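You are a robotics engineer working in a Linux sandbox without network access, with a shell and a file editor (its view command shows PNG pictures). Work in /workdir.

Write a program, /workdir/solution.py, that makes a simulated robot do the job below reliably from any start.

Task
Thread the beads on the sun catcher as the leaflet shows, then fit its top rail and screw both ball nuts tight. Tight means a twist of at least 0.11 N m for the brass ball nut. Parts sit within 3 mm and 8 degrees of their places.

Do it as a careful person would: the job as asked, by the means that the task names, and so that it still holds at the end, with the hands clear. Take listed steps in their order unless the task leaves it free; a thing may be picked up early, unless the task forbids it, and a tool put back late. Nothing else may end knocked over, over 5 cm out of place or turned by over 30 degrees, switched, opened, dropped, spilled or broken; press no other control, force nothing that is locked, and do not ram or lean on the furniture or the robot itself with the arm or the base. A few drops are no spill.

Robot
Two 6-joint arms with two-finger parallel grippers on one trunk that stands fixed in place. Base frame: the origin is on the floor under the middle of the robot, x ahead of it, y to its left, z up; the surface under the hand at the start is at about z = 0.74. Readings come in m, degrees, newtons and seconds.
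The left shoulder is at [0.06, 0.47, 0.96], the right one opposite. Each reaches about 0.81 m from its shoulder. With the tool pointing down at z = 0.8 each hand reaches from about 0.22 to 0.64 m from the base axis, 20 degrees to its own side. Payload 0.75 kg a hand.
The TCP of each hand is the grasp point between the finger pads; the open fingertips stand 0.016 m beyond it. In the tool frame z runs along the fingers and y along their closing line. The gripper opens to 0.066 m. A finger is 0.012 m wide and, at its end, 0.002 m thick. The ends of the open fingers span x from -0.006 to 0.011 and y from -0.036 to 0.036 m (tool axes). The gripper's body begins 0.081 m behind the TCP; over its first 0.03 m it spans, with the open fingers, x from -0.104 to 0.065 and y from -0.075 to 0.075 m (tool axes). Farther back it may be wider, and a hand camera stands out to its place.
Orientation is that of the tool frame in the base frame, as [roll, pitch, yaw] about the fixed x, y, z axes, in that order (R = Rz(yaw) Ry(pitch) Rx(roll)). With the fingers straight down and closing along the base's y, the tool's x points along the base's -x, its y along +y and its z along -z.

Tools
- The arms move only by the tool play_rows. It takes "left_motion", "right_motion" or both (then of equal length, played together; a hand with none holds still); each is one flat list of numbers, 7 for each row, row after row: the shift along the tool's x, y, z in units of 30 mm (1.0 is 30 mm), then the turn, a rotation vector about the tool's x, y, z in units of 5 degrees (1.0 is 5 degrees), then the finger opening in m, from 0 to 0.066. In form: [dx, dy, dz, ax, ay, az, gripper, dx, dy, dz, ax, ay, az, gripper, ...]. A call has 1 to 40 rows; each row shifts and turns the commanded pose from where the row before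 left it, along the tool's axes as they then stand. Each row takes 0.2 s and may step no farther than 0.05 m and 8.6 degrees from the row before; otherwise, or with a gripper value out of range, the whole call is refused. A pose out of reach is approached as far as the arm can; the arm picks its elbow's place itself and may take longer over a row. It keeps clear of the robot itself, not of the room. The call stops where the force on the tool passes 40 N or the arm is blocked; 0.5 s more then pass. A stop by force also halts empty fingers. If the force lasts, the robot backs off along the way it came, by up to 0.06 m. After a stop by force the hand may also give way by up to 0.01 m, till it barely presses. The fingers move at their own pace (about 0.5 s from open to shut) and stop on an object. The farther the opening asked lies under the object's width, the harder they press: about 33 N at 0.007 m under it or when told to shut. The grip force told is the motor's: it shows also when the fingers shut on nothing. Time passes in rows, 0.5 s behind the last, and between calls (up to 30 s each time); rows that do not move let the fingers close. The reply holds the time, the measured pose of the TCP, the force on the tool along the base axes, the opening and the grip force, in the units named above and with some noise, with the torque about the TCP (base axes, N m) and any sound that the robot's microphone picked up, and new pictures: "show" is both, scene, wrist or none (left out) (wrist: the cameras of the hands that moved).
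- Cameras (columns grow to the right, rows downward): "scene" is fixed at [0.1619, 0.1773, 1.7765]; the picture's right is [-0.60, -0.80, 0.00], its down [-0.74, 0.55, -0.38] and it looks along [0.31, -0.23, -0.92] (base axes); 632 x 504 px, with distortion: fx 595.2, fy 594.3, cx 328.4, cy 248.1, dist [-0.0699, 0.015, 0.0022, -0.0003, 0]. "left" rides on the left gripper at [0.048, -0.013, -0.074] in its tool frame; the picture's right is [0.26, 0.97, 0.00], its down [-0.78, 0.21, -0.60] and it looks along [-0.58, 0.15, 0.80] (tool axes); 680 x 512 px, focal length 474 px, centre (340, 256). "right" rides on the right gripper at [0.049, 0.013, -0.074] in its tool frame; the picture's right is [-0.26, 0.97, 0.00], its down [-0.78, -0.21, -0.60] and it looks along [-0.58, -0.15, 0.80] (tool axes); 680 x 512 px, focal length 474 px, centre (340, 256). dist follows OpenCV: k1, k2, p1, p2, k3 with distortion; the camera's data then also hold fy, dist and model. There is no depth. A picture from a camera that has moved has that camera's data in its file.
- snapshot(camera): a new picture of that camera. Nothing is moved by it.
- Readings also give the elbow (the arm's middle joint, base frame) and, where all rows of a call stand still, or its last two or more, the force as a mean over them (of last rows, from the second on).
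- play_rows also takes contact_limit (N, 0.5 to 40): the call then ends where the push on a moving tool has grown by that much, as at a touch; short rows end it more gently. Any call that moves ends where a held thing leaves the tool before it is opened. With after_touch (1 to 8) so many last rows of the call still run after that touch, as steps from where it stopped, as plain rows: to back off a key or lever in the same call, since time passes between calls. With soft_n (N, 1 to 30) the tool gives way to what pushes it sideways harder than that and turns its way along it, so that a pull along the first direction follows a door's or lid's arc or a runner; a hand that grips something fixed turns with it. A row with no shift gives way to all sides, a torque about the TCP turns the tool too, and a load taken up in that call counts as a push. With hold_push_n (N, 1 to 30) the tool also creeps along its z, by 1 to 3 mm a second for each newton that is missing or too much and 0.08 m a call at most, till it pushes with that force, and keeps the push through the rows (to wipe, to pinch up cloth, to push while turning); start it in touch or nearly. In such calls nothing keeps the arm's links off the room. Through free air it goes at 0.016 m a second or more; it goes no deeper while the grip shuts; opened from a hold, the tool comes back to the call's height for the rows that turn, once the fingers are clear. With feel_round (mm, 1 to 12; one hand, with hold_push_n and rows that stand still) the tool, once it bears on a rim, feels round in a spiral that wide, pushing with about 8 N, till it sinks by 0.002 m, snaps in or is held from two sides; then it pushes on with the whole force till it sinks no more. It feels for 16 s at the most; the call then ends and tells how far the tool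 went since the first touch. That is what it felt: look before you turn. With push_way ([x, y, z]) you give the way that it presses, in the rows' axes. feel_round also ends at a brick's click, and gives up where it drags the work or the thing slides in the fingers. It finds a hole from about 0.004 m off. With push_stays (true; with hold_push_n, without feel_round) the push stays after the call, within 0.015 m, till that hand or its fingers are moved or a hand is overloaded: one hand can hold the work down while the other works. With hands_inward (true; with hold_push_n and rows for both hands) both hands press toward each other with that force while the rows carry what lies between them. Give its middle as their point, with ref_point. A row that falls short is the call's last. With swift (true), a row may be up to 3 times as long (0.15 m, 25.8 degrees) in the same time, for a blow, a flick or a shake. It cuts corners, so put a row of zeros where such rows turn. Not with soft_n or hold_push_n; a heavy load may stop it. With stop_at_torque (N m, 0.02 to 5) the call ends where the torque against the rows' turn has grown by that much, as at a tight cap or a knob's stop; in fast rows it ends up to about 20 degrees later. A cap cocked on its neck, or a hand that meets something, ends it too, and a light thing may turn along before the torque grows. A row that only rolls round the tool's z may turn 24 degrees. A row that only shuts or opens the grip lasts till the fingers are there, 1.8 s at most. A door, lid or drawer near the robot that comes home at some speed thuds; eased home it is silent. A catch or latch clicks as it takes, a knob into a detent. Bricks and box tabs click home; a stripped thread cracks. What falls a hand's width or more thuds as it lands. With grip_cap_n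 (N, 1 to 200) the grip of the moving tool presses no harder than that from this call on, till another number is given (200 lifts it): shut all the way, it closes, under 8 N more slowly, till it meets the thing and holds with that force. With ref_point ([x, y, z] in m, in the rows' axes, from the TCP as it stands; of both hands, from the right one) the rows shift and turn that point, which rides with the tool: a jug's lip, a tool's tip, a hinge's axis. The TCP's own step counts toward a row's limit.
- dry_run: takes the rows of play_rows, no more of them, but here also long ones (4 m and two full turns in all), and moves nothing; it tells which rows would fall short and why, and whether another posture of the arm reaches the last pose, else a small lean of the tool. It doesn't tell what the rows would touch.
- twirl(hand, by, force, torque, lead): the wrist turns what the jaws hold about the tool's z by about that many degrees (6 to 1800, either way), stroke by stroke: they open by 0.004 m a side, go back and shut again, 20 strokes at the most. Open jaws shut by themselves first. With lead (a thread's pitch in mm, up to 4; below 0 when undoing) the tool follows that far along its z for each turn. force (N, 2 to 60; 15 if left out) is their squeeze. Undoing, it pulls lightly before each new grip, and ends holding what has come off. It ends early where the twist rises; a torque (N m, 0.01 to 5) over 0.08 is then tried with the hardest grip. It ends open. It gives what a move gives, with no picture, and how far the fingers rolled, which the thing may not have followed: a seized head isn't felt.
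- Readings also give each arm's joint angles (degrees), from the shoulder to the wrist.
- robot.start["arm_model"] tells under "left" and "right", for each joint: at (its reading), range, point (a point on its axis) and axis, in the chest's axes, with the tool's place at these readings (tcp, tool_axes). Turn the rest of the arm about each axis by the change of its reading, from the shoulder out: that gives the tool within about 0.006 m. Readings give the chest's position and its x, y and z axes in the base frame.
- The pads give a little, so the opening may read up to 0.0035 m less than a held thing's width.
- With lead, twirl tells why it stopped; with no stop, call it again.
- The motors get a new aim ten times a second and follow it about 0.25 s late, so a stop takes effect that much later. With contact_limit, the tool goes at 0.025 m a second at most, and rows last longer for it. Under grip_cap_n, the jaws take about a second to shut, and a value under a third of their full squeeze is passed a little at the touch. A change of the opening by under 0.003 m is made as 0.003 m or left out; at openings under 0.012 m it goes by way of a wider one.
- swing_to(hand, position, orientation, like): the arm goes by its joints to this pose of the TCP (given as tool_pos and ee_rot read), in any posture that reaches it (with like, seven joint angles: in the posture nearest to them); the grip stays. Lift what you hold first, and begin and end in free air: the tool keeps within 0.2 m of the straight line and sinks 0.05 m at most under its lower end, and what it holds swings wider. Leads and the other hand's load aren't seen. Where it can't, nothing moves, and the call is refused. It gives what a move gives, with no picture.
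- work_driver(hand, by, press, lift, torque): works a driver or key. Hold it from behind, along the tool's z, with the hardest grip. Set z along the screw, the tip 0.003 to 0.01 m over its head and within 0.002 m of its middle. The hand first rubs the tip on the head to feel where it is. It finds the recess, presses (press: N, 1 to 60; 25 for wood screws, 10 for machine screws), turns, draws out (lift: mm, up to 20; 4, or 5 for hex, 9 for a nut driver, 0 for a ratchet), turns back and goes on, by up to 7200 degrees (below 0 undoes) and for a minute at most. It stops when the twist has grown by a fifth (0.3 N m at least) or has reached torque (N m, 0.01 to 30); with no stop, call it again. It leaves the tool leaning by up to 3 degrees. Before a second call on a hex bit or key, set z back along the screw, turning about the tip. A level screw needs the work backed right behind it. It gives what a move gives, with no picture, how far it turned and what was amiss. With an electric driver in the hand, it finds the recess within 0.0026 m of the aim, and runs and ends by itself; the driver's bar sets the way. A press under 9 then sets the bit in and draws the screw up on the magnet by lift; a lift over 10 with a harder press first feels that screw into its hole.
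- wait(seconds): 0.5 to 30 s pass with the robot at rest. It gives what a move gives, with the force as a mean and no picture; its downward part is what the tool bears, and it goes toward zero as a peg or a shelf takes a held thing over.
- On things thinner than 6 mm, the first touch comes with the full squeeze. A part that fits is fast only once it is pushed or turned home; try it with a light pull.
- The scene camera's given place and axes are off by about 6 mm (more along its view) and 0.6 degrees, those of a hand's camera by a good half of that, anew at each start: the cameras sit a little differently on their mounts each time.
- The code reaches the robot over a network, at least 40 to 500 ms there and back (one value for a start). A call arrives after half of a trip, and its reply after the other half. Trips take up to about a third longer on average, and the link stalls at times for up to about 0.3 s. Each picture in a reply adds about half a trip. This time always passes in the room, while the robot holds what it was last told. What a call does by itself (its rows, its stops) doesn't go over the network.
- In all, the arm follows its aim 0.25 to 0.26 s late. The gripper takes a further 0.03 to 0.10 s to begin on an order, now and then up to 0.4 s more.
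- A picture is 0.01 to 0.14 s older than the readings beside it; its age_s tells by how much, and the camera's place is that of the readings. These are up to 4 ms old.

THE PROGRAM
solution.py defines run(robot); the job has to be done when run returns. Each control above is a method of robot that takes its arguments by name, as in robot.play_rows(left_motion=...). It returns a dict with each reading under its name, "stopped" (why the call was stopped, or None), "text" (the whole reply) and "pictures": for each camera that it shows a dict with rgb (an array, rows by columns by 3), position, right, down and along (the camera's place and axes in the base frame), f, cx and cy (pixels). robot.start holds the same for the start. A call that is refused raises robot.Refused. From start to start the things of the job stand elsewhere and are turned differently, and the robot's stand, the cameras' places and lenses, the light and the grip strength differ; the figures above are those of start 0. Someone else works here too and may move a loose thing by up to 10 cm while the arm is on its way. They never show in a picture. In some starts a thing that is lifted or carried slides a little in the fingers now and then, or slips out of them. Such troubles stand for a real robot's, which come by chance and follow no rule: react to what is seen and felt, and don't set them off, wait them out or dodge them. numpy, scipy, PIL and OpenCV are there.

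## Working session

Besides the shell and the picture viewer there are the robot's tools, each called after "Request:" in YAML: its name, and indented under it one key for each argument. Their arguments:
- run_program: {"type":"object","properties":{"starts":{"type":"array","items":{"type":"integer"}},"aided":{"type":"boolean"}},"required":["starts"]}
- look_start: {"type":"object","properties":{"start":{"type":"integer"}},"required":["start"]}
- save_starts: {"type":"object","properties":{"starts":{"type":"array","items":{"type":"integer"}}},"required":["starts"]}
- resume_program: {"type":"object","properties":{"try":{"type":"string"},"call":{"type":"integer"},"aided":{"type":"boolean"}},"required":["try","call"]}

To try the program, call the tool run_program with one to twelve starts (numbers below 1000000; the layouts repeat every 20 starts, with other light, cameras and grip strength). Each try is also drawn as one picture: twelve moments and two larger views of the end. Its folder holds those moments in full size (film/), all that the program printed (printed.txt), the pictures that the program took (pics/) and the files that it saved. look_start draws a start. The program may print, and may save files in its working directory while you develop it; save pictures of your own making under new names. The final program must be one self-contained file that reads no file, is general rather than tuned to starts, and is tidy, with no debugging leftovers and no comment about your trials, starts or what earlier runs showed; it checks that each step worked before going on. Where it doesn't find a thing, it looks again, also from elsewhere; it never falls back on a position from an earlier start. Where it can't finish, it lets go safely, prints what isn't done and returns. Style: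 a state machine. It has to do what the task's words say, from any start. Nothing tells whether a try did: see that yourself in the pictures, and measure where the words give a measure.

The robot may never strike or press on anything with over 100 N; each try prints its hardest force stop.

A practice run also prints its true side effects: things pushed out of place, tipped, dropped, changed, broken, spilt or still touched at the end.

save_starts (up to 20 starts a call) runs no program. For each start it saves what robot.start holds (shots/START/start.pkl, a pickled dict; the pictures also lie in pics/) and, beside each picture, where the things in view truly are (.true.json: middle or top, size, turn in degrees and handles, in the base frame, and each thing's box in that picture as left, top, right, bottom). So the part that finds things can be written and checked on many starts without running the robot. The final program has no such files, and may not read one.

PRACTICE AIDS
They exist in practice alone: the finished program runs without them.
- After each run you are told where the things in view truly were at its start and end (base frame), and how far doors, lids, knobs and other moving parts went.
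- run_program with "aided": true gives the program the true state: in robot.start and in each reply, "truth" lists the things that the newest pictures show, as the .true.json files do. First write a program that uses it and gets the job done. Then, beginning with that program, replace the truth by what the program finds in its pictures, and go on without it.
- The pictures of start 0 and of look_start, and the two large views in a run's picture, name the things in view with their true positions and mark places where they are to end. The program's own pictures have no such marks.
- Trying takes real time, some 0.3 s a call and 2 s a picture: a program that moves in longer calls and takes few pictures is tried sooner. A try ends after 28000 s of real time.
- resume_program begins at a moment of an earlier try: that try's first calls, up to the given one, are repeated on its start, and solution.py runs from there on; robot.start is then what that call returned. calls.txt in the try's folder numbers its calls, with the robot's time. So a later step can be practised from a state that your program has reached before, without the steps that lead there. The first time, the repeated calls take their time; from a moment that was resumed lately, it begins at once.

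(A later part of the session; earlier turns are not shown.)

Request:
run_program:
  starts: [64,65,66,67,68,69,70,71,76,78,79,82]

```text
start 64: the program ran to its end; ended at 2013 s after 983 calls; force stops 0; side effects: none; picture: runs/040_start64/film.png
truly, at the start (base frame, m): sun catcher frame middle [0.44, 0.012, 0.812], turned -31.0 degrees; big blue round bead middle [0.524, 0.214, 0.755], turned 36.0 degrees; big green bicone bead middle [0.408, 0.21, 0.755], turned 85.0 degrees; big yellow round bead middle [0.436, -0.32, 0.755], turned 57.0 degrees; big red barrel bead middle [0.45, -0.12, 0.75], turned -161.0 degrees; big purple bicone bead middle [0.479, 0.159, 0.755], turned -33.0 degrees; big green bicone bead middle [0.441, -0.438, 0.75], turned 103.0 degrees; big yellow round bead middle [0.477, 0.32, 0.755], turned 175.0 degrees; big orange round bead middle [0.433, -0.236, 0.755], turned -41.0 degrees; big blue round bead middle [0.456, 0.216, 0.755], turned -77.0 degrees; big red barrel bead middle [0.393, -0.3, 0.755], turned 116.0 degrees; big blue round bead middle [0.502, 0.26, 0.755], turned -176.0 degrees; big green bicone bead middle [0.422, 0.277, 0.755], turned 155.0 degrees; big yellow round bead middle [0.36, 0.151, 0.75], turned -163.0 degrees; big red barrel bead middle [0.378, 0.381, 0.75], turned 21.0 degrees; big purple bicone bead middle [0.333, -0.316, 0.75], turned 155.0 degrees
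truly, at the end (base frame, m): sun catcher frame middle [0.286, -0.104, 0.812], turned -93.0 degrees; big blue round bead middle [0.286, -0.105, 0.832], turned -15.0 degrees; big green bicone bead middle [0.284, -0.144, 0.792], turned -122.0 degrees; big yellow round bead middle [0.288, -0.065, 0.812], turned 46.0 degrees; big red barrel bead middle [0.286, -0.104, 0.852], turned -84.0 degrees; big purple bicone bead middle [0.283, -0.144, 0.852], turned 4.0 degrees; big green bicone bead middle [0.286, -0.105, 0.772], turned 58.0 degrees; big yellow round bead middle [0.286, -0.105, 0.792], turned -74.0 degrees; big orange round bead middle [0.286, -0.104, 0.812], turned -36.0 degrees; big blue round bead middle [0.284, -0.143, 0.772], turned 125.0 degrees; big red barrel bead middle [0.284, -0.144, 0.832], turned 165.0 degrees; big blue round bead middle [0.287, -0.064, 0.772], turned 71.0 degrees; big green bicone bead middle [0.288, -0.065, 0.792], turned -5.0 degrees; big yellow round bead middle [0.284, -0.143, 0.812], turned -76.0 degrees; big red barrel bead middle [0.288, -0.065, 0.832], turned -139.0 degrees; big purple bicone bead middle [0.288, -0.064, 0.852], turned 166.0 degrees
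Setback: the red bead isn't where it was.
Setback: the red bead isn't to be seen in the fingers.
The nut at -88 mm took a twist of 0.21 N m.
The nut at 88 mm took a twist of 0.22 N m.
The sun catcher is assembled.
cpu 114 calls 984

start 65: the program ran to its end; ended at 1848 s after 1011 calls; force stops 0; side effects: none; picture: runs/040_start65/film.png
truly, at the start (base frame, m): sun catcher frame middle [0.379, -0.097, 0.812], turned -162.0 degrees; big blue round bead middle [0.45, 0.198, 0.755], turned 84.0 degrees; big green bicone bead middle [0.358, 0.146, 0.755], turned -58.0 degrees; big yellow round bead middle [0.324, -0.21, 0.75], turned -81.0 degrees; big red barrel bead middle [0.457, -0.33, 0.755], turned -19.0 degrees; big purple bicone bead middle [0.418, 0.131, 0.755], turned -90.0 degrees; big green bicone bead middle [0.359, -0.43, 0.755], turned 180.0 degrees; big yellow round bead middle [0.464, 0.286, 0.755], turned 12.0 degrees; big orange round bead middle [0.408, -0.31, 0.755], turned -17.0 degrees; big blue round bead middle [0.396, 0.194, 0.755], turned 115.0 degrees; big red barrel bead middle [0.333, -0.273, 0.755], turned -148.0 degrees; big blue round bead middle [0.374, 0.044, 0.75], turned 39.0 degrees; big green bicone bead middle [0.482, 0.33, 0.75], turned 10.0 degrees; big yellow round bead middle [0.455, 0.15, 0.755], turned -6.0 degrees; big red barrel bead middle [0.404, 0.289, 0.755], turned -127.0 degrees; top rail middle [0.493, -0.35, 0.75], turned -90.0 degrees
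truly, at the end (base frame, m): sun catcher frame middle [0.349, -0.062, 0.812], turned 148.0 degrees; big blue round bead middle [0.382, -0.084, 0.772], turned -71.0 degrees; big green bicone bead middle [0.382, -0.083, 0.792], turned 125.0 degrees; big yellow round bead middle [0.315, -0.04, 0.812], turned 119.0 degrees; big red barrel bead middle [0.349, -0.062, 0.852], turned -39.0 degrees; big purple bicone bead middle [0.382, -0.084, 0.852], turned 151.0 degrees; big green bicone bead middle [0.349, -0.062, 0.772], turned 142.0 degrees; big yellow round bead middle [0.349, -0.061, 0.792], turned -83.0 degrees; big orange round bead middle [0.349, -0.062, 0.812], turned -71.0 degrees; big blue round bead middle [0.315, -0.04, 0.772], turned -33.0 degrees; big red barrel bead middle [0.382, -0.083, 0.832], turned 154.0 degrees; big blue round bead middle [0.349, -0.061, 0.832], turned 39.0 degrees; big green bicone bead middle [0.315, -0.04, 0.792], turned -99.0 degrees; big yellow round bead middle [0.382, -0.083, 0.812], turned 100.0 degrees; big red barrel bead middle [0.316, -0.04, 0.832], turned 133.0 degrees; big purple bicone bead middle [0.316, -0.04, 0.852], turned -173.0 degrees
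Setback: the blue bead has turned in the fingers.
Setback: no nut part is to be seen.
The nut at -88 mm took a twist of 0.19 N m.
The nut at 88 mm took a twist of 0.19 N m.
The sun catcher is assembled.
cpu 90 calls 1012

start 66: the program ran to its end; ended at 2077 s after 1017 calls; force stops 0; side effects: none; picture: runs/040_start66/film.png
truly, at the start (base frame, m): sun catcher frame middle [0.456, -0.01, 0.812], turned 16.0 degrees; big blue round bead middle [0.458, 0.253, 0.755], turned 122.0 degrees; big green bicone bead middle [0.543, 0.119, 0.75], turned -158.0 degrees; big yellow round bead middle [0.463, -0.21, 0.755], turned 21.0 degrees; big red barrel bead middle [0.515, -0.281, 0.755], turned -161.0 degrees; big purple bicone bead middle [0.421, 0.183, 0.75], turned 67.0 degrees; big green bicone bead middle [0.55, -0.358, 0.755], turned 129.0 degrees; big yellow round bead middle [0.575, 0.215, 0.755], turned -63.0 degrees; big orange round bead middle [0.421, -0.162, 0.75], turned 4.0 degrees; big blue round bead middle [0.474, 0.185, 0.755], turned -163.0 degrees; big red barrel bead middle [0.431, -0.289, 0.755], turned -79.0 degrees; big blue round bead middle [0.479, 0.122, 0.75], turned -35.0 degrees; big green bicone bead middle [0.434, 0.381, 0.75], turned 66.0 degrees; big yellow round bead middle [0.53, 0.205, 0.755], turned -124.0 degrees; big red barrel bead middle [0.552, 0.381, 0.75], turned -141.0 degrees; big purple bicone bead middle [0.396, -0.438, 0.75], turned 86.0 degrees
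truly, at the end (base frame, m): sun catcher frame middle [0.404, -0.062, 0.812], turned -39.0 degrees; big blue round bead middle [0.373, -0.037, 0.772], turned -69.0 degrees; big green bicone bead middle [0.435, -0.087, 0.792], turned -146.0 degrees; big yellow round bead middle [0.404, -0.062, 0.792], turned -25.0 degrees; big red barrel bead middle [0.435, -0.087, 0.832], turned 168.0 degrees; big purple bicone bead middle [0.435, -0.087, 0.852], turned -11.0 degrees; big green bicone bead middle [0.373, -0.037, 0.792], turned 156.0 degrees; big yellow round bead middle [0.435, -0.087, 0.812], turned -149.0 degrees; big orange round bead middle [0.404, -0.062, 0.812], turned 31.0 degrees; big blue round bead middle [0.435, -0.087, 0.772], turned 55.0 degrees; big red barrel bead middle [0.373, -0.037, 0.832], turned -165.0 degrees; big blue round bead middle [0.404, -0.062, 0.832], turned -11.0 degrees; big green bicone bead middle [0.404, -0.062, 0.772], turned -146.0 degrees; big yellow round bead middle [0.373, -0.038, 0.812], turned 168.0 degrees; big red barrel bead middle [0.405, -0.062, 0.852], turned 52.0 degrees; big purple bicone bead middle [0.373, -0.037, 0.852], turned -6.0 degrees
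The nut at -88 mm took a twist of 0.21 N m.
The nut at 88 mm took a twist of 0.24 N m.
The sun catcher is assembled.
cpu 72 calls 1018

start 67: the program ran to its end; ended at 1965 s after 894 calls; force stops 0; side effects: none; picture: runs/040_start67/film.png
truly, at the start (base frame, m): sun catcher frame middle [0.404, -0.077, 0.812], turned 155.0 degrees; big blue round bead middle [0.401, 0.201, 0.755], turned -89.0 degrees; big green bicone bead middle [0.367, 0.148, 0.755], turned -3.0 degrees; big yellow round bead middle [0.374, -0.375, 0.755], turned 107.0 degrees; big red barrel bead middle [0.329, -0.253, 0.755], turned -94.0 degrees; big purple bicone bead middle [0.452, 0.076, 0.75], turned -38.0 degrees; big green bicone bead middle [0.363, -0.455, 0.755], turned 86.0 degrees; big yellow round bead middle [0.455, 0.268, 0.755], turned -89.0 degrees; big orange round bead middle [0.414, -0.253, 0.755], turned -107.0 degrees; big blue round bead middle [0.357, 0.205, 0.755], turned -89.0 degrees; big red barrel bead middle [0.336, -0.206, 0.75], turned -13.0 degrees; big blue round bead middle [0.453, 0.2, 0.755], turned -89.0 degrees; big green bicone bead middle [0.351, 0.295, 0.755], turned 133.0 degrees; big yellow round bead middle [0.364, 0.07, 0.75], turned -93.0 degrees; big red barrel bead middle [0.405, 0.269, 0.755], turned -89.0 degrees; big purple bicone bead middle [0.418, -0.448, 0.755], turned -109.0 degrees
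truly, at the end (base frame, m): sun catcher frame middle [0.347, -0.072, 0.812], turned 150.0 degrees; big blue round bead middle [0.381, -0.092, 0.772], turned 86.0 degrees; big green bicone bead middle [0.313, -0.052, 0.792], turned -145.0 degrees; big yellow round bead middle [0.348, -0.072, 0.792], turned 70.0 degrees; big red barrel bead middle [0.382, -0.092, 0.832], turned -36.0 degrees; big purple bicone bead middle [0.382, -0.092, 0.852], turned 22.0 degrees; big green bicone bead middle [0.348, -0.073, 0.772], turned 155.0 degrees; big yellow round bead middle [0.313, -0.052, 0.812], turned 109.0 degrees; big orange round bead middle [0.347, -0.072, 0.812], turned -41.0 degrees; big blue round bead middle [0.313, -0.052, 0.772], turned 5.0 degrees; big red barrel bead middle [0.348, -0.072, 0.852], turned -38.0 degrees; big blue round bead middle [0.348, -0.072, 0.832], turned 71.0 degrees; big green bicone bead middle [0.382, -0.092, 0.792], turned 2.0 degrees; big yellow round bead middle [0.382, -0.092, 0.812], turned -43.0 degrees; big red barrel bead middle [0.313, -0.052, 0.832], turned 114.0 degrees; big purple bicone bead middle [0.313, -0.052, 0.852], turned 161.0 degrees
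The nut at -88 mm took a twist of 0.22 N m.
The nut at 88 mm took a twist of 0.25 N m.
The sun catcher is assembled.
cpu 78 calls 895

start 68: the program ran to its end; ended at 2004 s after 1004 calls; force stops 0; side effects: none; picture: runs/040_start68/film.png
truly, at the start (base frame, m): sun catcher frame middle [0.376, -0.048, 0.812], turned 11.0 degrees; big blue round bead middle [0.437, 0.121, 0.75], turned -87.0 degrees; big green bicone bead middle [0.391, 0.124, 0.75], turned -180.0 degrees; big yellow round bead middle [0.373, -0.216, 0.755], turned 172.0 degrees; big red barrel bead middle [0.329, -0.212, 0.755], turned 39.0 degrees; big purple bicone bead middle [0.323, 0.125, 0.75], turned -17.0 degrees; big green bicone bead middle [0.426, -0.338, 0.755], turned -116.0 degrees; big yellow round bead middle [0.517, 0.381, 0.75], turned -65.0 degrees; big orange round bead middle [0.449, -0.234, 0.755], turned -172.0 degrees; big blue round bead middle [0.408, 0.254, 0.755], turned -153.0 degrees; big red barrel bead middle [0.344, -0.154, 0.75], turned -47.0 degrees; big blue round bead middle [0.467, 0.248, 0.755], turned -90.0 degrees; big green bicone bead middle [0.316, 0.272, 0.75], turned -89.0 degrees; big yellow round bead middle [0.458, 0.205, 0.755], turned -166.0 degrees; big red barrel bead middle [0.316, 0.38, 0.75], turned 119.0 degrees; big purple bicone bead middle [0.452, -0.392, 0.755], turned -107.0 degrees
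truly, at the end (base frame, m): sun catcher frame middle [0.332, -0.073, 0.812], turned -28.0 degrees; big blue round bead middle [0.331, -0.073, 0.832], turned 172.0 degrees; big green bicone bead middle [0.367, -0.092, 0.792], turned -169.0 degrees; big yellow round bead middle [0.367, -0.092, 0.812], turned -87.0 degrees; big red barrel bead middle [0.367, -0.092, 0.832], turned 169.0 degrees; big purple bicone bead middle [0.367, -0.092, 0.852], turned 57.0 degrees; big green bicone bead middle [0.296, -0.055, 0.792], turned -141.0 degrees; big yellow round bead middle [0.331, -0.073, 0.792], turned 97.0 degrees; big orange round bead middle [0.331, -0.073, 0.812], turned 17.0 degrees; big blue round bead middle [0.296, -0.055, 0.772], turned 50.0 degrees; big red barrel bead middle [0.331, -0.073, 0.852], turned -14.0 degrees; big blue round bead middle [0.367, -0.092, 0.772], turned -18.0 degrees; big green bicone bead middle [0.331, -0.073, 0.772], turned 70.0 degrees; big yellow round bead middle [0.296, -0.055, 0.812], turned 77.0 degrees; big red barrel bead middle [0.296, -0.055, 0.832], turned -52.0 degrees; big purple bicone bead middle [0.296, -0.055, 0.852], turned 160.0 degrees
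Setback: the nut isn't where it was.
Setback: the right arm stopped: stopped in row 5 (right hand): the held thing left the tool; the commanded pose is now the measured one.
The nut at -88 mm took a twist of 0.21 N m.
The nut at 88 mm took a twist of 0.24 N m.
The sun catcher is assembled.
cpu 84 calls 1005

start 69: the program ran to its end; ended at 2006 s after 1038 calls; force stops 0; side effects: none; picture: runs/040_start69/film.png
truly, at the start (base frame, m): sun catcher frame middle [0.482, -0.115, 0.812], turned -176.0 degrees; big blue round bead middle [0.419, 0.205, 0.755], turned -77.0 degrees; big green bicone bead middle [0.38, 0.057, 0.75], turned -23.0 degrees; big yellow round bead middle [0.392, -0.358, 0.755], turned 66.0 degrees; big red barrel bead middle [0.385, -0.209, 0.75], turned -134.0 degrees; big purple bicone bead middle [0.467, 0.072, 0.75], turned 21.0 degrees; big green bicone bead middle [0.473, -0.44, 0.755], turned -112.0 degrees; big yellow round bead middle [0.363, 0.155, 0.75], turned -67.0 degrees; big orange round bead middle [0.491, -0.285, 0.755], turned -86.0 degrees; big blue round bead middle [0.422, 0.159, 0.755], turned 75.0 degrees; big red barrel bead middle [0.44, -0.329, 0.755], turned 145.0 degrees; big blue round bead middle [0.517, 0.198, 0.755], turned -90.0 degrees; big green bicone bead middle [0.375, 0.318, 0.751], turned -111.0 degrees; big yellow round bead middle [0.492, 0.116, 0.755], turned -83.0 degrees; big red barrel bead middle [0.502, 0.236, 0.755], turned 5.0 degrees; big purple bicone bead middle [0.37, -0.446, 0.755], turned -63.0 degrees
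truly, at the end (base frame, m): sun catcher frame middle [0.372, -0.072, 0.812], turned 136.0 degrees; big blue round bead middle [0.343, -0.044, 0.772], turned 122.0 degrees; big green bicone bead middle [0.4, -0.1, 0.792], turned 44.0 degrees; big yellow round bead middle [0.372, -0.072, 0.792], turned 3.0 degrees; big red barrel bead middle [0.4, -0.1, 0.832], turned -104.0 degrees; big purple bicone bead middle [0.343, -0.044, 0.852], turned 98.0 degrees; big green bicone bead middle [0.343, -0.044, 0.792], turned 126.0 degrees; big yellow round bead middle [0.343, -0.044, 0.812], turned 100.0 degrees; big orange round bead middle [0.372, -0.072, 0.812], turned 163.0 degrees; big blue round bead middle [0.4, -0.1, 0.772], turned -108.0 degrees; big red barrel bead middle [0.343, -0.044, 0.832], turned 80.0 degrees; big blue round bead middle [0.372, -0.072, 0.832], turned 162.0 degrees; big green bicone bead middle [0.372, -0.072, 0.772], turned 8.0 degrees; big yellow round bead middle [0.4, -0.1, 0.812], turned -63.0 degrees; big red barrel bead middle [0.372, -0.072, 0.852], turned 106.0 degrees; big purple bicone bead middle [0.4, -0.1, 0.852], turned -166.0 degrees
Setback: no nut part is to be seen.
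The nut at -88 mm took a twist of 0.22 N m.
The nut at 88 mm took a twist of 0.22 N m.
The sun catcher is assembled.
cpu 98 calls 1039

start 70: the program ran to its end; ended at 1868 s after 1011 calls; force stops 0; side effects: none; picture: runs/040_start70/film.png
truly, at the start (base frame, m): sun catcher frame middle [0.371, -0.008, 0.812], turned -7.0 degrees; big blue round bead middle [0.366, 0.25, 0.755], turned -90.0 degrees; big green bicone bead middle [0.407, 0.245, 0.755], turned -89.0 degrees; big yellow round bead middle [0.29, -0.229, 0.755], turned -90.0 degrees; big red barrel bead middle [0.285, -0.157, 0.75], turned -7.0 degrees; big purple bicone bead middle [0.406, 0.119, 0.75], turned 84.0 degrees; big green bicone bead middle [0.315, -0.403, 0.755], turned -139.0 degrees; big yellow round bead middle [0.311, 0.333, 0.755], turned 31.0 degrees; big orange round bead middle [0.391, -0.209, 0.755], turned 149.0 degrees; big blue round bead middle [0.332, 0.105, 0.75], turned 57.0 degrees; big red barrel bead middle [0.353, -0.288, 0.755], turned 73.0 degrees; big blue round bead middle [0.36, 0.205, 0.755], turned -74.0 degrees; big green bicone bead middle [0.39, 0.378, 0.75], turned -30.0 degrees; big yellow round bead middle [0.28, 0.1, 0.75], turned -24.0 degrees; big red barrel bead middle [0.44, 0.381, 0.75], turned -157.0 degrees; big purple bicone bead middle [0.391, -0.4, 0.755], turned 58.0 degrees
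truly, at the end (base frame, m): sun catcher frame middle [0.319, -0.049, 0.812], turned -35.0 degrees; big blue round bead middle [0.287, -0.027, 0.772], turned 145.0 degrees; big green bicone bead middle [0.352, -0.072, 0.792], turned 46.0 degrees; big yellow round bead middle [0.286, -0.027, 0.812], turned -130.0 degrees; big red barrel bead middle [0.319, -0.049, 0.852], turned 38.0 degrees; big purple bicone bead middle [0.352, -0.072, 0.852], turned 154.0 degrees; big green bicone bead middle [0.319, -0.049, 0.772], turned -80.0 degrees; big yellow round bead middle [0.32, -0.049, 0.792], turned 119.0 degrees; big orange round bead middle [0.319, -0.049, 0.812], turned -166.0 degrees; big blue round bead middle [0.319, -0.049, 0.832], turned -111.0 degrees; big red barrel bead middle [0.352, -0.072, 0.832], turned 8.0 degrees; big blue round bead middle [0.352, -0.072, 0.772], turned 121.0 degrees; big green bicone bead middle [0.286, -0.027, 0.792], turned -116.0 degrees; big yellow round bead middle [0.352, -0.071, 0.812], turned 159.0 degrees; big red barrel bead middle [0.286, -0.027, 0.832], turned 114.0 degrees; big purple bicone bead middle [0.286, -0.027, 0.852], turned -59.0 degrees
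The nut at -88 mm took a twist of 0.21 N m.
The nut at 88 mm took a twist of 0.24 N m.
The sun catcher is assembled.
cpu 83 calls 1012

start 71: the program ran to its end; ended at 2472 s after 1247 calls; force stops 0; side effects: none; picture: runs/040_start71/film.png
truly, at the start (base frame, m): sun catcher frame middle [0.491, -0.043, 0.812], turned 2.0 degrees; big blue round bead middle [0.555, 0.195, 0.755], turned -92.0 degrees; big green bicone bead middle [0.5, 0.07, 0.75], turned 75.0 degrees; big yellow round bead middle [0.538, -0.334, 0.755], turned 80.0 degrees; big red barrel bead middle [0.48, -0.299, 0.755], turned -178.0 degrees; big purple bicone bead middle [0.544, 0.126, 0.755], turned 164.0 degrees; big green bicone bead middle [0.379, -0.293, 0.75], turned -112.0 degrees; big yellow round bead middle [0.628, 0.078, 0.75], turned -110.0 degrees; big orange round bead middle [0.531, -0.277, 0.755], turned 34.0 degrees; big blue round bead middle [0.513, 0.217, 0.755], turned -94.0 degrees; big red barrel bead middle [0.542, -0.208, 0.75], turned 178.0 degrees; big blue round bead middle [0.567, 0.074, 0.75], turned 164.0 degrees; big green bicone bead middle [0.352, 0.299, 0.75], turned -83.0 degrees; big yellow round bead middle [0.448, 0.045, 0.75], turned -95.0 degrees; big red barrel bead middle [0.454, 0.331, 0.75], turned -176.0 degrees; big purple bicone bead middle [0.454, -0.444, 0.755], turned 49.0 degrees
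truly, at the end (base frame, m): sun catcher frame middle [0.412, -0.082, 0.812], turned -44.0 degrees; big blue round bead middle [0.412, -0.082, 0.832], turned -156.0 degrees; big green bicone bead middle [0.44, -0.11, 0.792], turned 117.0 degrees; big yellow round bead middle [0.412, -0.082, 0.792], turned 63.0 degrees; big red barrel bead middle [0.44, -0.11, 0.832], turned 120.0 degrees; big purple bicone bead middle [0.44, -0.11, 0.852], turned -179.0 degrees; big green bicone bead middle [0.384, -0.054, 0.792], turned -165.0 degrees; big yellow round bead middle [0.44, -0.11, 0.812], turned -136.0 degrees; big orange round bead middle [0.412, -0.082, 0.812], turned 37.0 degrees; big blue round bead middle [0.383, -0.054, 0.772], turned -177.0 degrees; big red barrel bead middle [0.411, -0.083, 0.852], turned -167.0 degrees; big blue round bead middle [0.44, -0.11, 0.772], turned 157.0 degrees; big green bicone bead middle [0.411, -0.082, 0.772], turned 87.0 degrees; big yellow round bead middle [0.383, -0.054, 0.812], turned -10.0 degrees; big red barrel bead middle [0.383, -0.054, 0.832], turned 51.0 degrees; big purple bicone bead middle [0.383, -0.054, 0.852], turned -75.0 degrees
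Setback: the left arm stopped: out of reach.
Setback: the left arm stopped: out of reach.
Setback: the right arm stopped: stopped in row 6 (right hand): the held thing left the tool; the commanded pose is now the measured one.
The nut at -88 mm took a twist of 0.21 N m.
The nut at 88 mm took a twist of 0.21 N m.
The sun catcher is assembled.
cpu 102 calls 1248

start 76: the program ran to its end; ended at 2355 s after 1149 calls; force stops 0; side effects: none; picture: runs/040_start76/film.png
truly, at the start (base frame, m): sun catcher frame middle [0.484, -0.152, 0.812], turned -15.0 degrees; big blue round bead middle [0.5, 0.01, 0.75], turned -53.0 degrees; big green bicone bead middle [0.421, 0.101, 0.75], turned -114.0 degrees; big yellow round bead middle [0.47, -0.26, 0.75], turned 16.0 degrees; big red barrel bead middle [0.529, -0.338, 0.755], turned -4.0 degrees; big purple bicone bead middle [0.565, 0.16, 0.755], turned 64.0 degrees; big green bicone bead middle [0.41, -0.391, 0.755], turned 51.0 degrees; big yellow round bead middle [0.624, 0.276, 0.75], turned -177.0 degrees; big orange round bead middle [0.565, -0.259, 0.75], turned -156.0 degrees; big blue round bead middle [0.57, 0.091, 0.755], turned 133.0 degrees; big red barrel bead middle [0.478, -0.393, 0.755], turned 24.0 degrees; big blue round bead middle [0.426, 0.003, 0.75], turned 26.0 degrees; big green bicone bead middle [0.412, 0.257, 0.75], turned -28.0 degrees; big yellow round bead middle [0.475, 0.107, 0.755], turned 8.0 degrees; big red barrel bead middle [0.577, 0.225, 0.755], turned 77.0 degrees; big purple bicone bead middle [0.442, -0.521, 0.755], turned 20.0 degrees
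truly, at the end (base frame, m): sun catcher frame middle [0.351, -0.105, 0.812], turned -85.0 degrees; big blue round bead middle [0.351, -0.104, 0.832], turned 39.0 degrees; big green bicone bead middle [0.355, -0.145, 0.792], turned 160.0 degrees; big yellow round bead middle [0.351, -0.104, 0.792], turned -62.0 degrees; big red barrel bead middle [0.355, -0.145, 0.832], turned 7.0 degrees; big purple bicone bead middle [0.355, -0.145, 0.852], turned -52.0 degrees; big green bicone bead middle [0.348, -0.065, 0.792], turned 34.0 degrees; big yellow round bead middle [0.348, -0.065, 0.812], turned 51.0 degrees; big orange round bead middle [0.351, -0.104, 0.812], turned 70.0 degrees; big blue round bead middle [0.348, -0.065, 0.772], turned 48.0 degrees; big red barrel bead middle [0.348, -0.065, 0.832], turned -12.0 degrees; big blue round bead middle [0.355, -0.145, 0.772], turned 56.0 degrees; big green bicone bead middle [0.351, -0.105, 0.772], turned 100.0 degrees; big yellow round bead middle [0.355, -0.145, 0.812], turned 16.0 degrees; big red barrel bead middle [0.351, -0.104, 0.852], turned -6.0 degrees; big purple bicone bead middle [0.348, -0.065, 0.852], turned 74.0 degrees
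Setback: the green bead isn't where it was.
The nut at -88 mm took a twist of 0.19 N m.
The nut at 88 mm took a twist of 0.21 N m.
The sun catcher is assembled.
cpu 90 calls 1150

start 78: the program ran to its end; ended at 2142 s after 996 calls; force stops 0; side effects: none; picture: runs/040_start78/film.png
truly, at the start (base frame, m): sun catcher frame middle [0.462, -0.068, 0.812], turned 86.0 degrees; big blue round bead middle [0.418, 0.198, 0.755], turned 0.0 degrees; big green bicone bead middle [0.326, 0.17, 0.755], turned -36.0 degrees; big yellow round bead middle [0.428, -0.258, 0.755], turned -147.0 degrees; big red barrel bead middle [0.326, -0.361, 0.755], turned 97.0 degrees; big purple bicone bead middle [0.501, 0.147, 0.755], turned -83.0 degrees; big green bicone bead middle [0.335, -0.45, 0.755], turned 154.0 degrees; big yellow round bead middle [0.512, 0.316, 0.75], turned 180.0 degrees; big orange round bead middle [0.367, -0.281, 0.755], turned -40.0 degrees; big blue round bead middle [0.424, 0.076, 0.75], turned -106.0 degrees; big red barrel bead middle [0.437, -0.211, 0.75], turned 37.0 degrees; big blue round bead middle [0.356, 0.05, 0.75], turned 91.0 degrees; big green bicone bead middle [0.412, 0.266, 0.755], turned -42.0 degrees; big yellow round bead middle [0.478, 0.21, 0.755], turned 149.0 degrees; big red barrel bead middle [0.32, 0.316, 0.749], turned 169.0 degrees; big purple bicone bead middle [0.446, -0.445, 0.755], turned -171.0 degrees
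truly, at the end (base frame, m): sun catcher frame middle [0.309, -0.075, 0.812], turned 100.0 degrees; big blue round bead middle [0.316, -0.114, 0.772], turned -163.0 degrees; big green bicone bead middle [0.301, -0.036, 0.792], turned 145.0 degrees; big yellow round bead middle [0.316, -0.114, 0.812], turned -127.0 degrees; big red barrel bead middle [0.302, -0.036, 0.832], turned -160.0 degrees; big purple bicone bead middle [0.302, -0.036, 0.852], turned -70.0 degrees; big green bicone bead middle [0.309, -0.075, 0.772], turned -130.0 degrees; big yellow round bead middle [0.309, -0.076, 0.792], turned -58.0 degrees; big orange round bead middle [0.309, -0.075, 0.812], turned -77.0 degrees; big blue round bead middle [0.301, -0.036, 0.772], turned 21.0 degrees; big red barrel bead middle [0.309, -0.075, 0.852], turned -44.0 degrees; big blue round bead middle [0.309, -0.075, 0.832], turned -142.0 degrees; big green bicone bead middle [0.316, -0.114, 0.792], turned 178.0 degrees; big yellow round bead middle [0.302, -0.036, 0.812], turned 65.0 degrees; big red barrel bead middle [0.316, -0.114, 0.832], turned 112.0 degrees; big purple bicone bead middle [0.316, -0.114, 0.852], turned -6.0 degrees
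The nut at 88 mm took a twist of 0.21 N m.
The nut at -88 mm took a twist of 0.22 N m.
The sun catcher is assembled.
cpu 67 calls 997

start 79: the program ran to its end; ended at 2281 s after 1108 calls; force stops 0; side effects: none; picture: runs/040_start79/film.png
truly, at the start (base frame, m): sun catcher frame middle [0.38, -0.134, 0.812], turned -103.0 degrees; big blue round bead middle [0.475, 0.011, 0.75], turned -55.0 degrees; big green bicone bead middle [0.369, 0.076, 0.755], turned -90.0 degrees; big yellow round bead middle [0.427, -0.33, 0.755], turned -24.0 degrees; big red barrel bead middle [0.341, -0.39, 0.755], turned -92.0 degrees; big purple bicone bead middle [0.322, 0.104, 0.751], turned -5.0 degrees; big green bicone bead middle [0.331, -0.436, 0.755], turned -179.0 degrees; big yellow round bead middle [0.323, 0.279, 0.75], turned 85.0 degrees; big orange round bead middle [0.33, -0.341, 0.755], turned 122.0 degrees; big blue round bead middle [0.404, 0.165, 0.755], turned 121.0 degrees; big red barrel bead middle [0.394, -0.409, 0.755], turned 101.0 degrees; big blue round bead middle [0.467, 0.148, 0.755], turned -90.0 degrees; big green bicone bead middle [0.314, 0.179, 0.75], turned -137.0 degrees; big yellow round bead middle [0.448, 0.062, 0.755], turned -61.0 degrees; big red barrel bead middle [0.457, 0.203, 0.755], turned -123.0 degrees; big purple bicone bead middle [0.378, -0.494, 0.755], turned -79.0 degrees
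truly, at the end (base frame, m): sun catcher frame middle [0.272, -0.093, 0.812], turned -91.0 degrees; big blue round bead middle [0.272, -0.094, 0.832], turned 82.0 degrees; big green bicone bead middle [0.273, -0.053, 0.792], turned 60.0 degrees; big yellow round bead middle [0.272, -0.133, 0.812], turned 32.0 degrees; big red barrel bead middle [0.272, -0.133, 0.832], turned -56.0 degrees; big purple bicone bead middle [0.273, -0.053, 0.852], turned 55.0 degrees; big green bicone bead middle [0.272, -0.093, 0.772], turned -158.0 degrees; big yellow round bead middle [0.272, -0.093, 0.792], turned -109.0 degrees; big orange round bead middle [0.272, -0.093, 0.812], turned 160.0 degrees; big blue round bead middle [0.271, -0.132, 0.772], turned -33.0 degrees; big red barrel bead middle [0.273, -0.053, 0.832], turned 101.0 degrees; big blue round bead middle [0.273, -0.053, 0.772], turned 61.0 degrees; big green bicone bead middle [0.271, -0.133, 0.792], turned 27.0 degrees; big yellow round bead middle [0.273, -0.052, 0.812], turned 156.0 degrees; big red barrel bead middle [0.272, -0.094, 0.852], turned 111.0 degrees; big purple bicone bead middle [0.272, -0.133, 0.852], turned -39.0 degrees
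Setback: the left arm stopped: stopped in row 6 (left hand): the held thing left the tool; the commanded pose is now the measured one.
Setback: the purple bead has turned in the fingers.
Setback: the nut isn't to be seen in the fingers.
The nut at 88 mm took a twist of 0.23 N m.
The nut at -88 mm took a twist of 0.21 N m.
The sun catcher is assembled.
cpu 114 calls 1109

start 82: the program ran to its end; ended at 1954 s after 972 calls; force stops 0; side effects: none; picture: runs/040_start82/film.png
truly, at the start (base frame, m): sun catcher frame middle [0.431, -0.149, 0.812], turned 59.0 degrees; big blue round bead middle [0.371, 0.149, 0.75], turned -91.0 degrees; big green bicone bead middle [0.325, 0.017, 0.75], turned 124.0 degrees; big yellow round bead middle [0.413, -0.315, 0.755], turned 115.0 degrees; big red barrel bead middle [0.483, -0.309, 0.755], turned -26.0 degrees; big purple bicone bead middle [0.492, 0.019, 0.75], turned -153.0 degrees; big green bicone bead middle [0.334, -0.324, 0.75], turned 102.0 degrees; big yellow round bead middle [0.499, 0.235, 0.755], turned 83.0 degrees; big orange round bead middle [0.395, -0.37, 0.755], turned 114.0 degrees; big blue round bead middle [0.421, 0.022, 0.75], turned 138.0 degrees; big red barrel bead middle [0.485, -0.405, 0.755], turned -69.0 degrees; big blue round bead middle [0.446, 0.159, 0.755], turned 140.0 degrees; big green bicone bead middle [0.404, 0.242, 0.755], turned -172.0 degrees; big yellow round bead middle [0.509, 0.15, 0.755], turned -136.0 degrees; big red barrel bead middle [0.467, 0.236, 0.755], turned -54.0 degrees; big purple bicone bead middle [0.337, -0.503, 0.751], turned 10.0 degrees
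truly, at the end (base frame, m): sun catcher frame middle [0.315, -0.125, 0.812], turned 87.0 degrees; big blue round bead middle [0.317, -0.086, 0.772], turned 56.0 degrees; big green bicone bead middle [0.317, -0.086, 0.792], turned -136.0 degrees; big yellow round bead middle [0.315, -0.125, 0.792], turned -157.0 degrees; big red barrel bead middle [0.316, -0.086, 0.832], turned -105.0 degrees; big purple bicone bead middle [0.316, -0.086, 0.852], turned -57.0 degrees; big green bicone bead middle [0.314, -0.125, 0.772], turned -150.0 degrees; big yellow round bead middle [0.317, -0.086, 0.812], turned 14.0 degrees; big orange round bead middle [0.315, -0.125, 0.812], turned -172.0 degrees; big blue round bead middle [0.315, -0.125, 0.832], turned 162.0 degrees; big red barrel bead middle [0.312, -0.165, 0.832], turned -43.0 degrees; big blue round bead middle [0.313, -0.165, 0.772], turned -171.0 degrees; big green bicone bead middle [0.313, -0.165, 0.792], turned 146.0 degrees; big yellow round bead middle [0.312, -0.165, 0.812], turned -112.0 degrees; big red barrel bead middle [0.315, -0.125, 0.852], turned 116.0 degrees; big purple bicone bead middle [0.312, -0.165, 0.852], turned 139.0 degrees
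Setback: the right arm stopped: out of reach.
The nut at 88 mm took a twist of 0.21 N m.
The nut at -88 mm took a twist of 0.19 N m.
The sun catcher is assembled.
cpu 99 calls 973
```

```bash
cd /workdir && ls && ls runs | tail -5 && grep -E "low way|high way|DRAGGED|TROUBLE" runs/040_*/notes.txt | head -60
```

```text
base.py
build.py
cal0.py
e1.py
e10.py
e11.py
e2.py
e3.py
e4.py
e5.py
e6.py
e7.py
e8.py
e9.py
ed.py
err.py
err2.py
fing.py
geo.py
hv.py
lib.py
mont.py
mv.py
ns.sh
pics
prof.py
runs
shots
solution.py
src
start0
t1.py
t10.py
t11.py
t12.py
t13.py
t14.py
t15.py
t16.py
t17.py
t18.py
t19.py
t2.py
t20.py
t21.py
t22.py
t23.py
t24.py
t25.py
t26.py
t27.py
t28.py
t29.py
t3.py
t30.py
t31.py
t32.py
t33.py
t34.py
t35.py
t36.py
t37.py
t38.py
t39.py
t4.py
t5.py
t6.py
t7.py
t8.py
t9.py
tips.py
tmp
vis0.py
040_start71
040_start76
040_start78
040_start79
040_start82
runs/040_start64/notes.txt:[326 645s] low way 0.814 0.166 84.908
runs/040_start64/notes.txt:[344 687s] low way 0.813 0.002 108.541
runs/040_start64/notes.txt:[419 842s] TROUBLE the red bead isn't where it was
runs/040_start64/notes.txt:[451 922s] TROUBLE the red bead isn't to be seen in the fingers
runs/040_start64/notes.txt:[452 924s] high way 
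runs/040_start64/notes.txt:[661 1362s] low way 0.818 0.091 100.151
runs/040_start64/notes.txt:[721 1476s] low way 0.816 0.138 114.812
runs/040_start65/notes.txt:[411 764s] TROUBLE the blue bead has turned in the fingers
runs/040_start65/notes.txt:[412 766s] high way 
runs/040_start65/notes.txt:[603 1124s] low way 0.819 0.043 79.572
runs/040_start65/notes.txt:[643 1194s] TROUBLE no nut part is to be seen
runs/040_start65/notes.txt:[677 1276s] low way 0.816 0.156 84.499
runs/040_start66/notes.txt:[611 1272s] low way 0.82 0.044 162.288
runs/040_start66/notes.txt:[663 1380s] low way 0.813 0.120 26.531
runs/040_start66/notes.txt:[682 1420s] low way 0.841 0.025 80.364
runs/040_start67/notes.txt:[567 1249s] low way 0.818 0.145 101.804
runs/040_start67/notes.txt:[622 1366s] low way 0.82 0.070 178.080
runs/040_start68/notes.txt:[585 1139s] low way 0.839 0.147 23.710
runs/040_start68/notes.txt:[601 1174s] low way 0.814 0.011 96.892
runs/040_start68/notes.txt:[653 1284s] TROUBLE the nut isn't where it was
runs/040_start68/notes.txt:[689 1372s] low way 0.862 0.106 116.545
runs/040_start68/notes.txt:[690 1374s] TROUBLE the right arm stopped: stopped in row 5 (right hand): the held thing left the tool; the commanded pose is now the measured one
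runs/040_start68/notes.txt:[726 1457s] low way 0.842 0.127 119.277
runs/040_start69/notes.txt:[640 1241s] low way 0.817 0.086 116.737
runs/040_start69/notes.txt:[683 1318s] TROUBLE no nut part is to be seen
runs/040_start69/notes.txt:[715 1389s] low way 0.817 0.113 81.352
runs/040_start69/notes.txt:[734 1426s] low way 0.817 0.014 107.508
runs/040_start70/notes.txt:[623 1150s] low way 0.915 0.041 85.373
runs/040_start70/notes.txt:[683 1264s] low way 0.839 0.095 89.190
runs/040_start70/notes.txt:[704 1305s] low way 0.867 0.009 127.680
runs/040_start71/notes.txt:[225 422s] TROUBLE the left arm stopped: out of reach
runs/040_start71/notes.txt:[226 423s] high way 
runs/040_start71/notes.txt:[448 876s] low way 0.817 0.212 151.217
runs/040_start71/notes.txt:[695 1369s] TROUBLE the left arm stopped: out of reach
runs/040_start71/notes.txt:[696 1370s] high way 
runs/040_start71/notes.txt:[736 1473s] low way 0.815 0.143 136.662
runs/040_start71/notes.txt:[758 1520s] low way 0.813 0.013 74.039
runs/040_start71/notes.txt:[844 1688s] low way 0.815 0.085 99.624
runs/040_start71/notes.txt:[861 1721s] TROUBLE the right arm stopped: stopped in row 6 (right hand): the held thing left the tool; the commanded pose is now the measured one
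runs/040_start71/notes.txt:[933 1870s] low way 0.895 0.046 86.899
runs/040_start76/notes.txt:[77 177s] TROUBLE the green bead isn't where it was
runs/040_start76/notes.txt:[441 971s] low way 0.815 0.408 158.040
runs/040_start76/notes.txt:[460 1017s] low way 0.812 0.008 72.294
runs/040_start76/notes.txt:[633 1392s] low way 0.868 0.016 84.677
runs/040_start76/notes.txt:[696 1518s] low way 0.816 0.043 80.030
runs/040_start78/notes.txt:[376 825s] low way 0.815 0.110 172.911
runs/040_start78/notes.txt:[644 1379s] low way 0.868 0.026 83.508
runs/040_start78/notes.txt:[695 1483s] low way 0.864 0.123 171.734
runs/040_start78/notes.txt:[714 1530s] low way 0.818 0.013 75.596
runs/040_start79/notes.txt:[322 655s] TROUBLE the left arm stopped: stopped in row 6 (left hand): the held thing left the tool; the commanded pose is now the measured one
runs/040_start79/notes.txt:[358 762s] low way 0.815 0.181 140.738
runs/040_start79/notes.txt:[376 806s] low way 0.812 0.001 123.310
runs/040_start79/notes.txt:[566 1174s] TROUBLE the purple bead has turned in the fingers
runs/040_start79/notes.txt:[567 1176s] low way 0.819 0.002 0.036
runs/040_start79/notes.txt:[726 1479s] low way 0.814 0.046 89.433
runs/040_start79/notes.txt:[757 1539s] TROUBLE the nut isn't to be seen in the fingers
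runs/040_start79/notes.txt:[758 1541s] low way 0.935 0.235 115.645
runs/040_start79/notes.txt:[795 1633s] low way 0.817 0.123 107.251
runs/040_start82/notes.txt:[229 472s] low way 0.813 0.071 97.040
runs/040_start82/notes.txt:[462 930s] TROUBLE the right arm stopped: out of reach
```

```bash
cd /workdir && cat tmp/last.py && python tmp/last.py '040*' 0 6 tmp/l1.png && python tmp/last.py '040*' 6 12 tmp/l2.png
```

```text
import glob,os,sys,cv2,numpy as np
runs=sorted(glob.glob('runs/'+sys.argv[1]))
a,b=int(sys.argv[2]),int(sys.argv[3])
tiles=[]
for r in runs[a:b]:
    ps=sorted(glob.glob(r+'/pics/*_right.png'),key=lambda p:int(os.path.basename(p).split('_')[0]))
    im=cv2.imread(ps[-1])[::-1,::-1].copy()
    cv2.putText(im,r.split('_')[-1]+' '+os.path.basename(ps[-1]),(5,25),0,0.8,(0,0,255),2)
    tiles.append(im)
while len(tiles)%3: tiles.append(tiles[0]*0)
cv2.imwrite(sys.argv[4],np.vstack([np.hstack(tiles[i:i+3]) for i in range(0,len(tiles),3)]))
```

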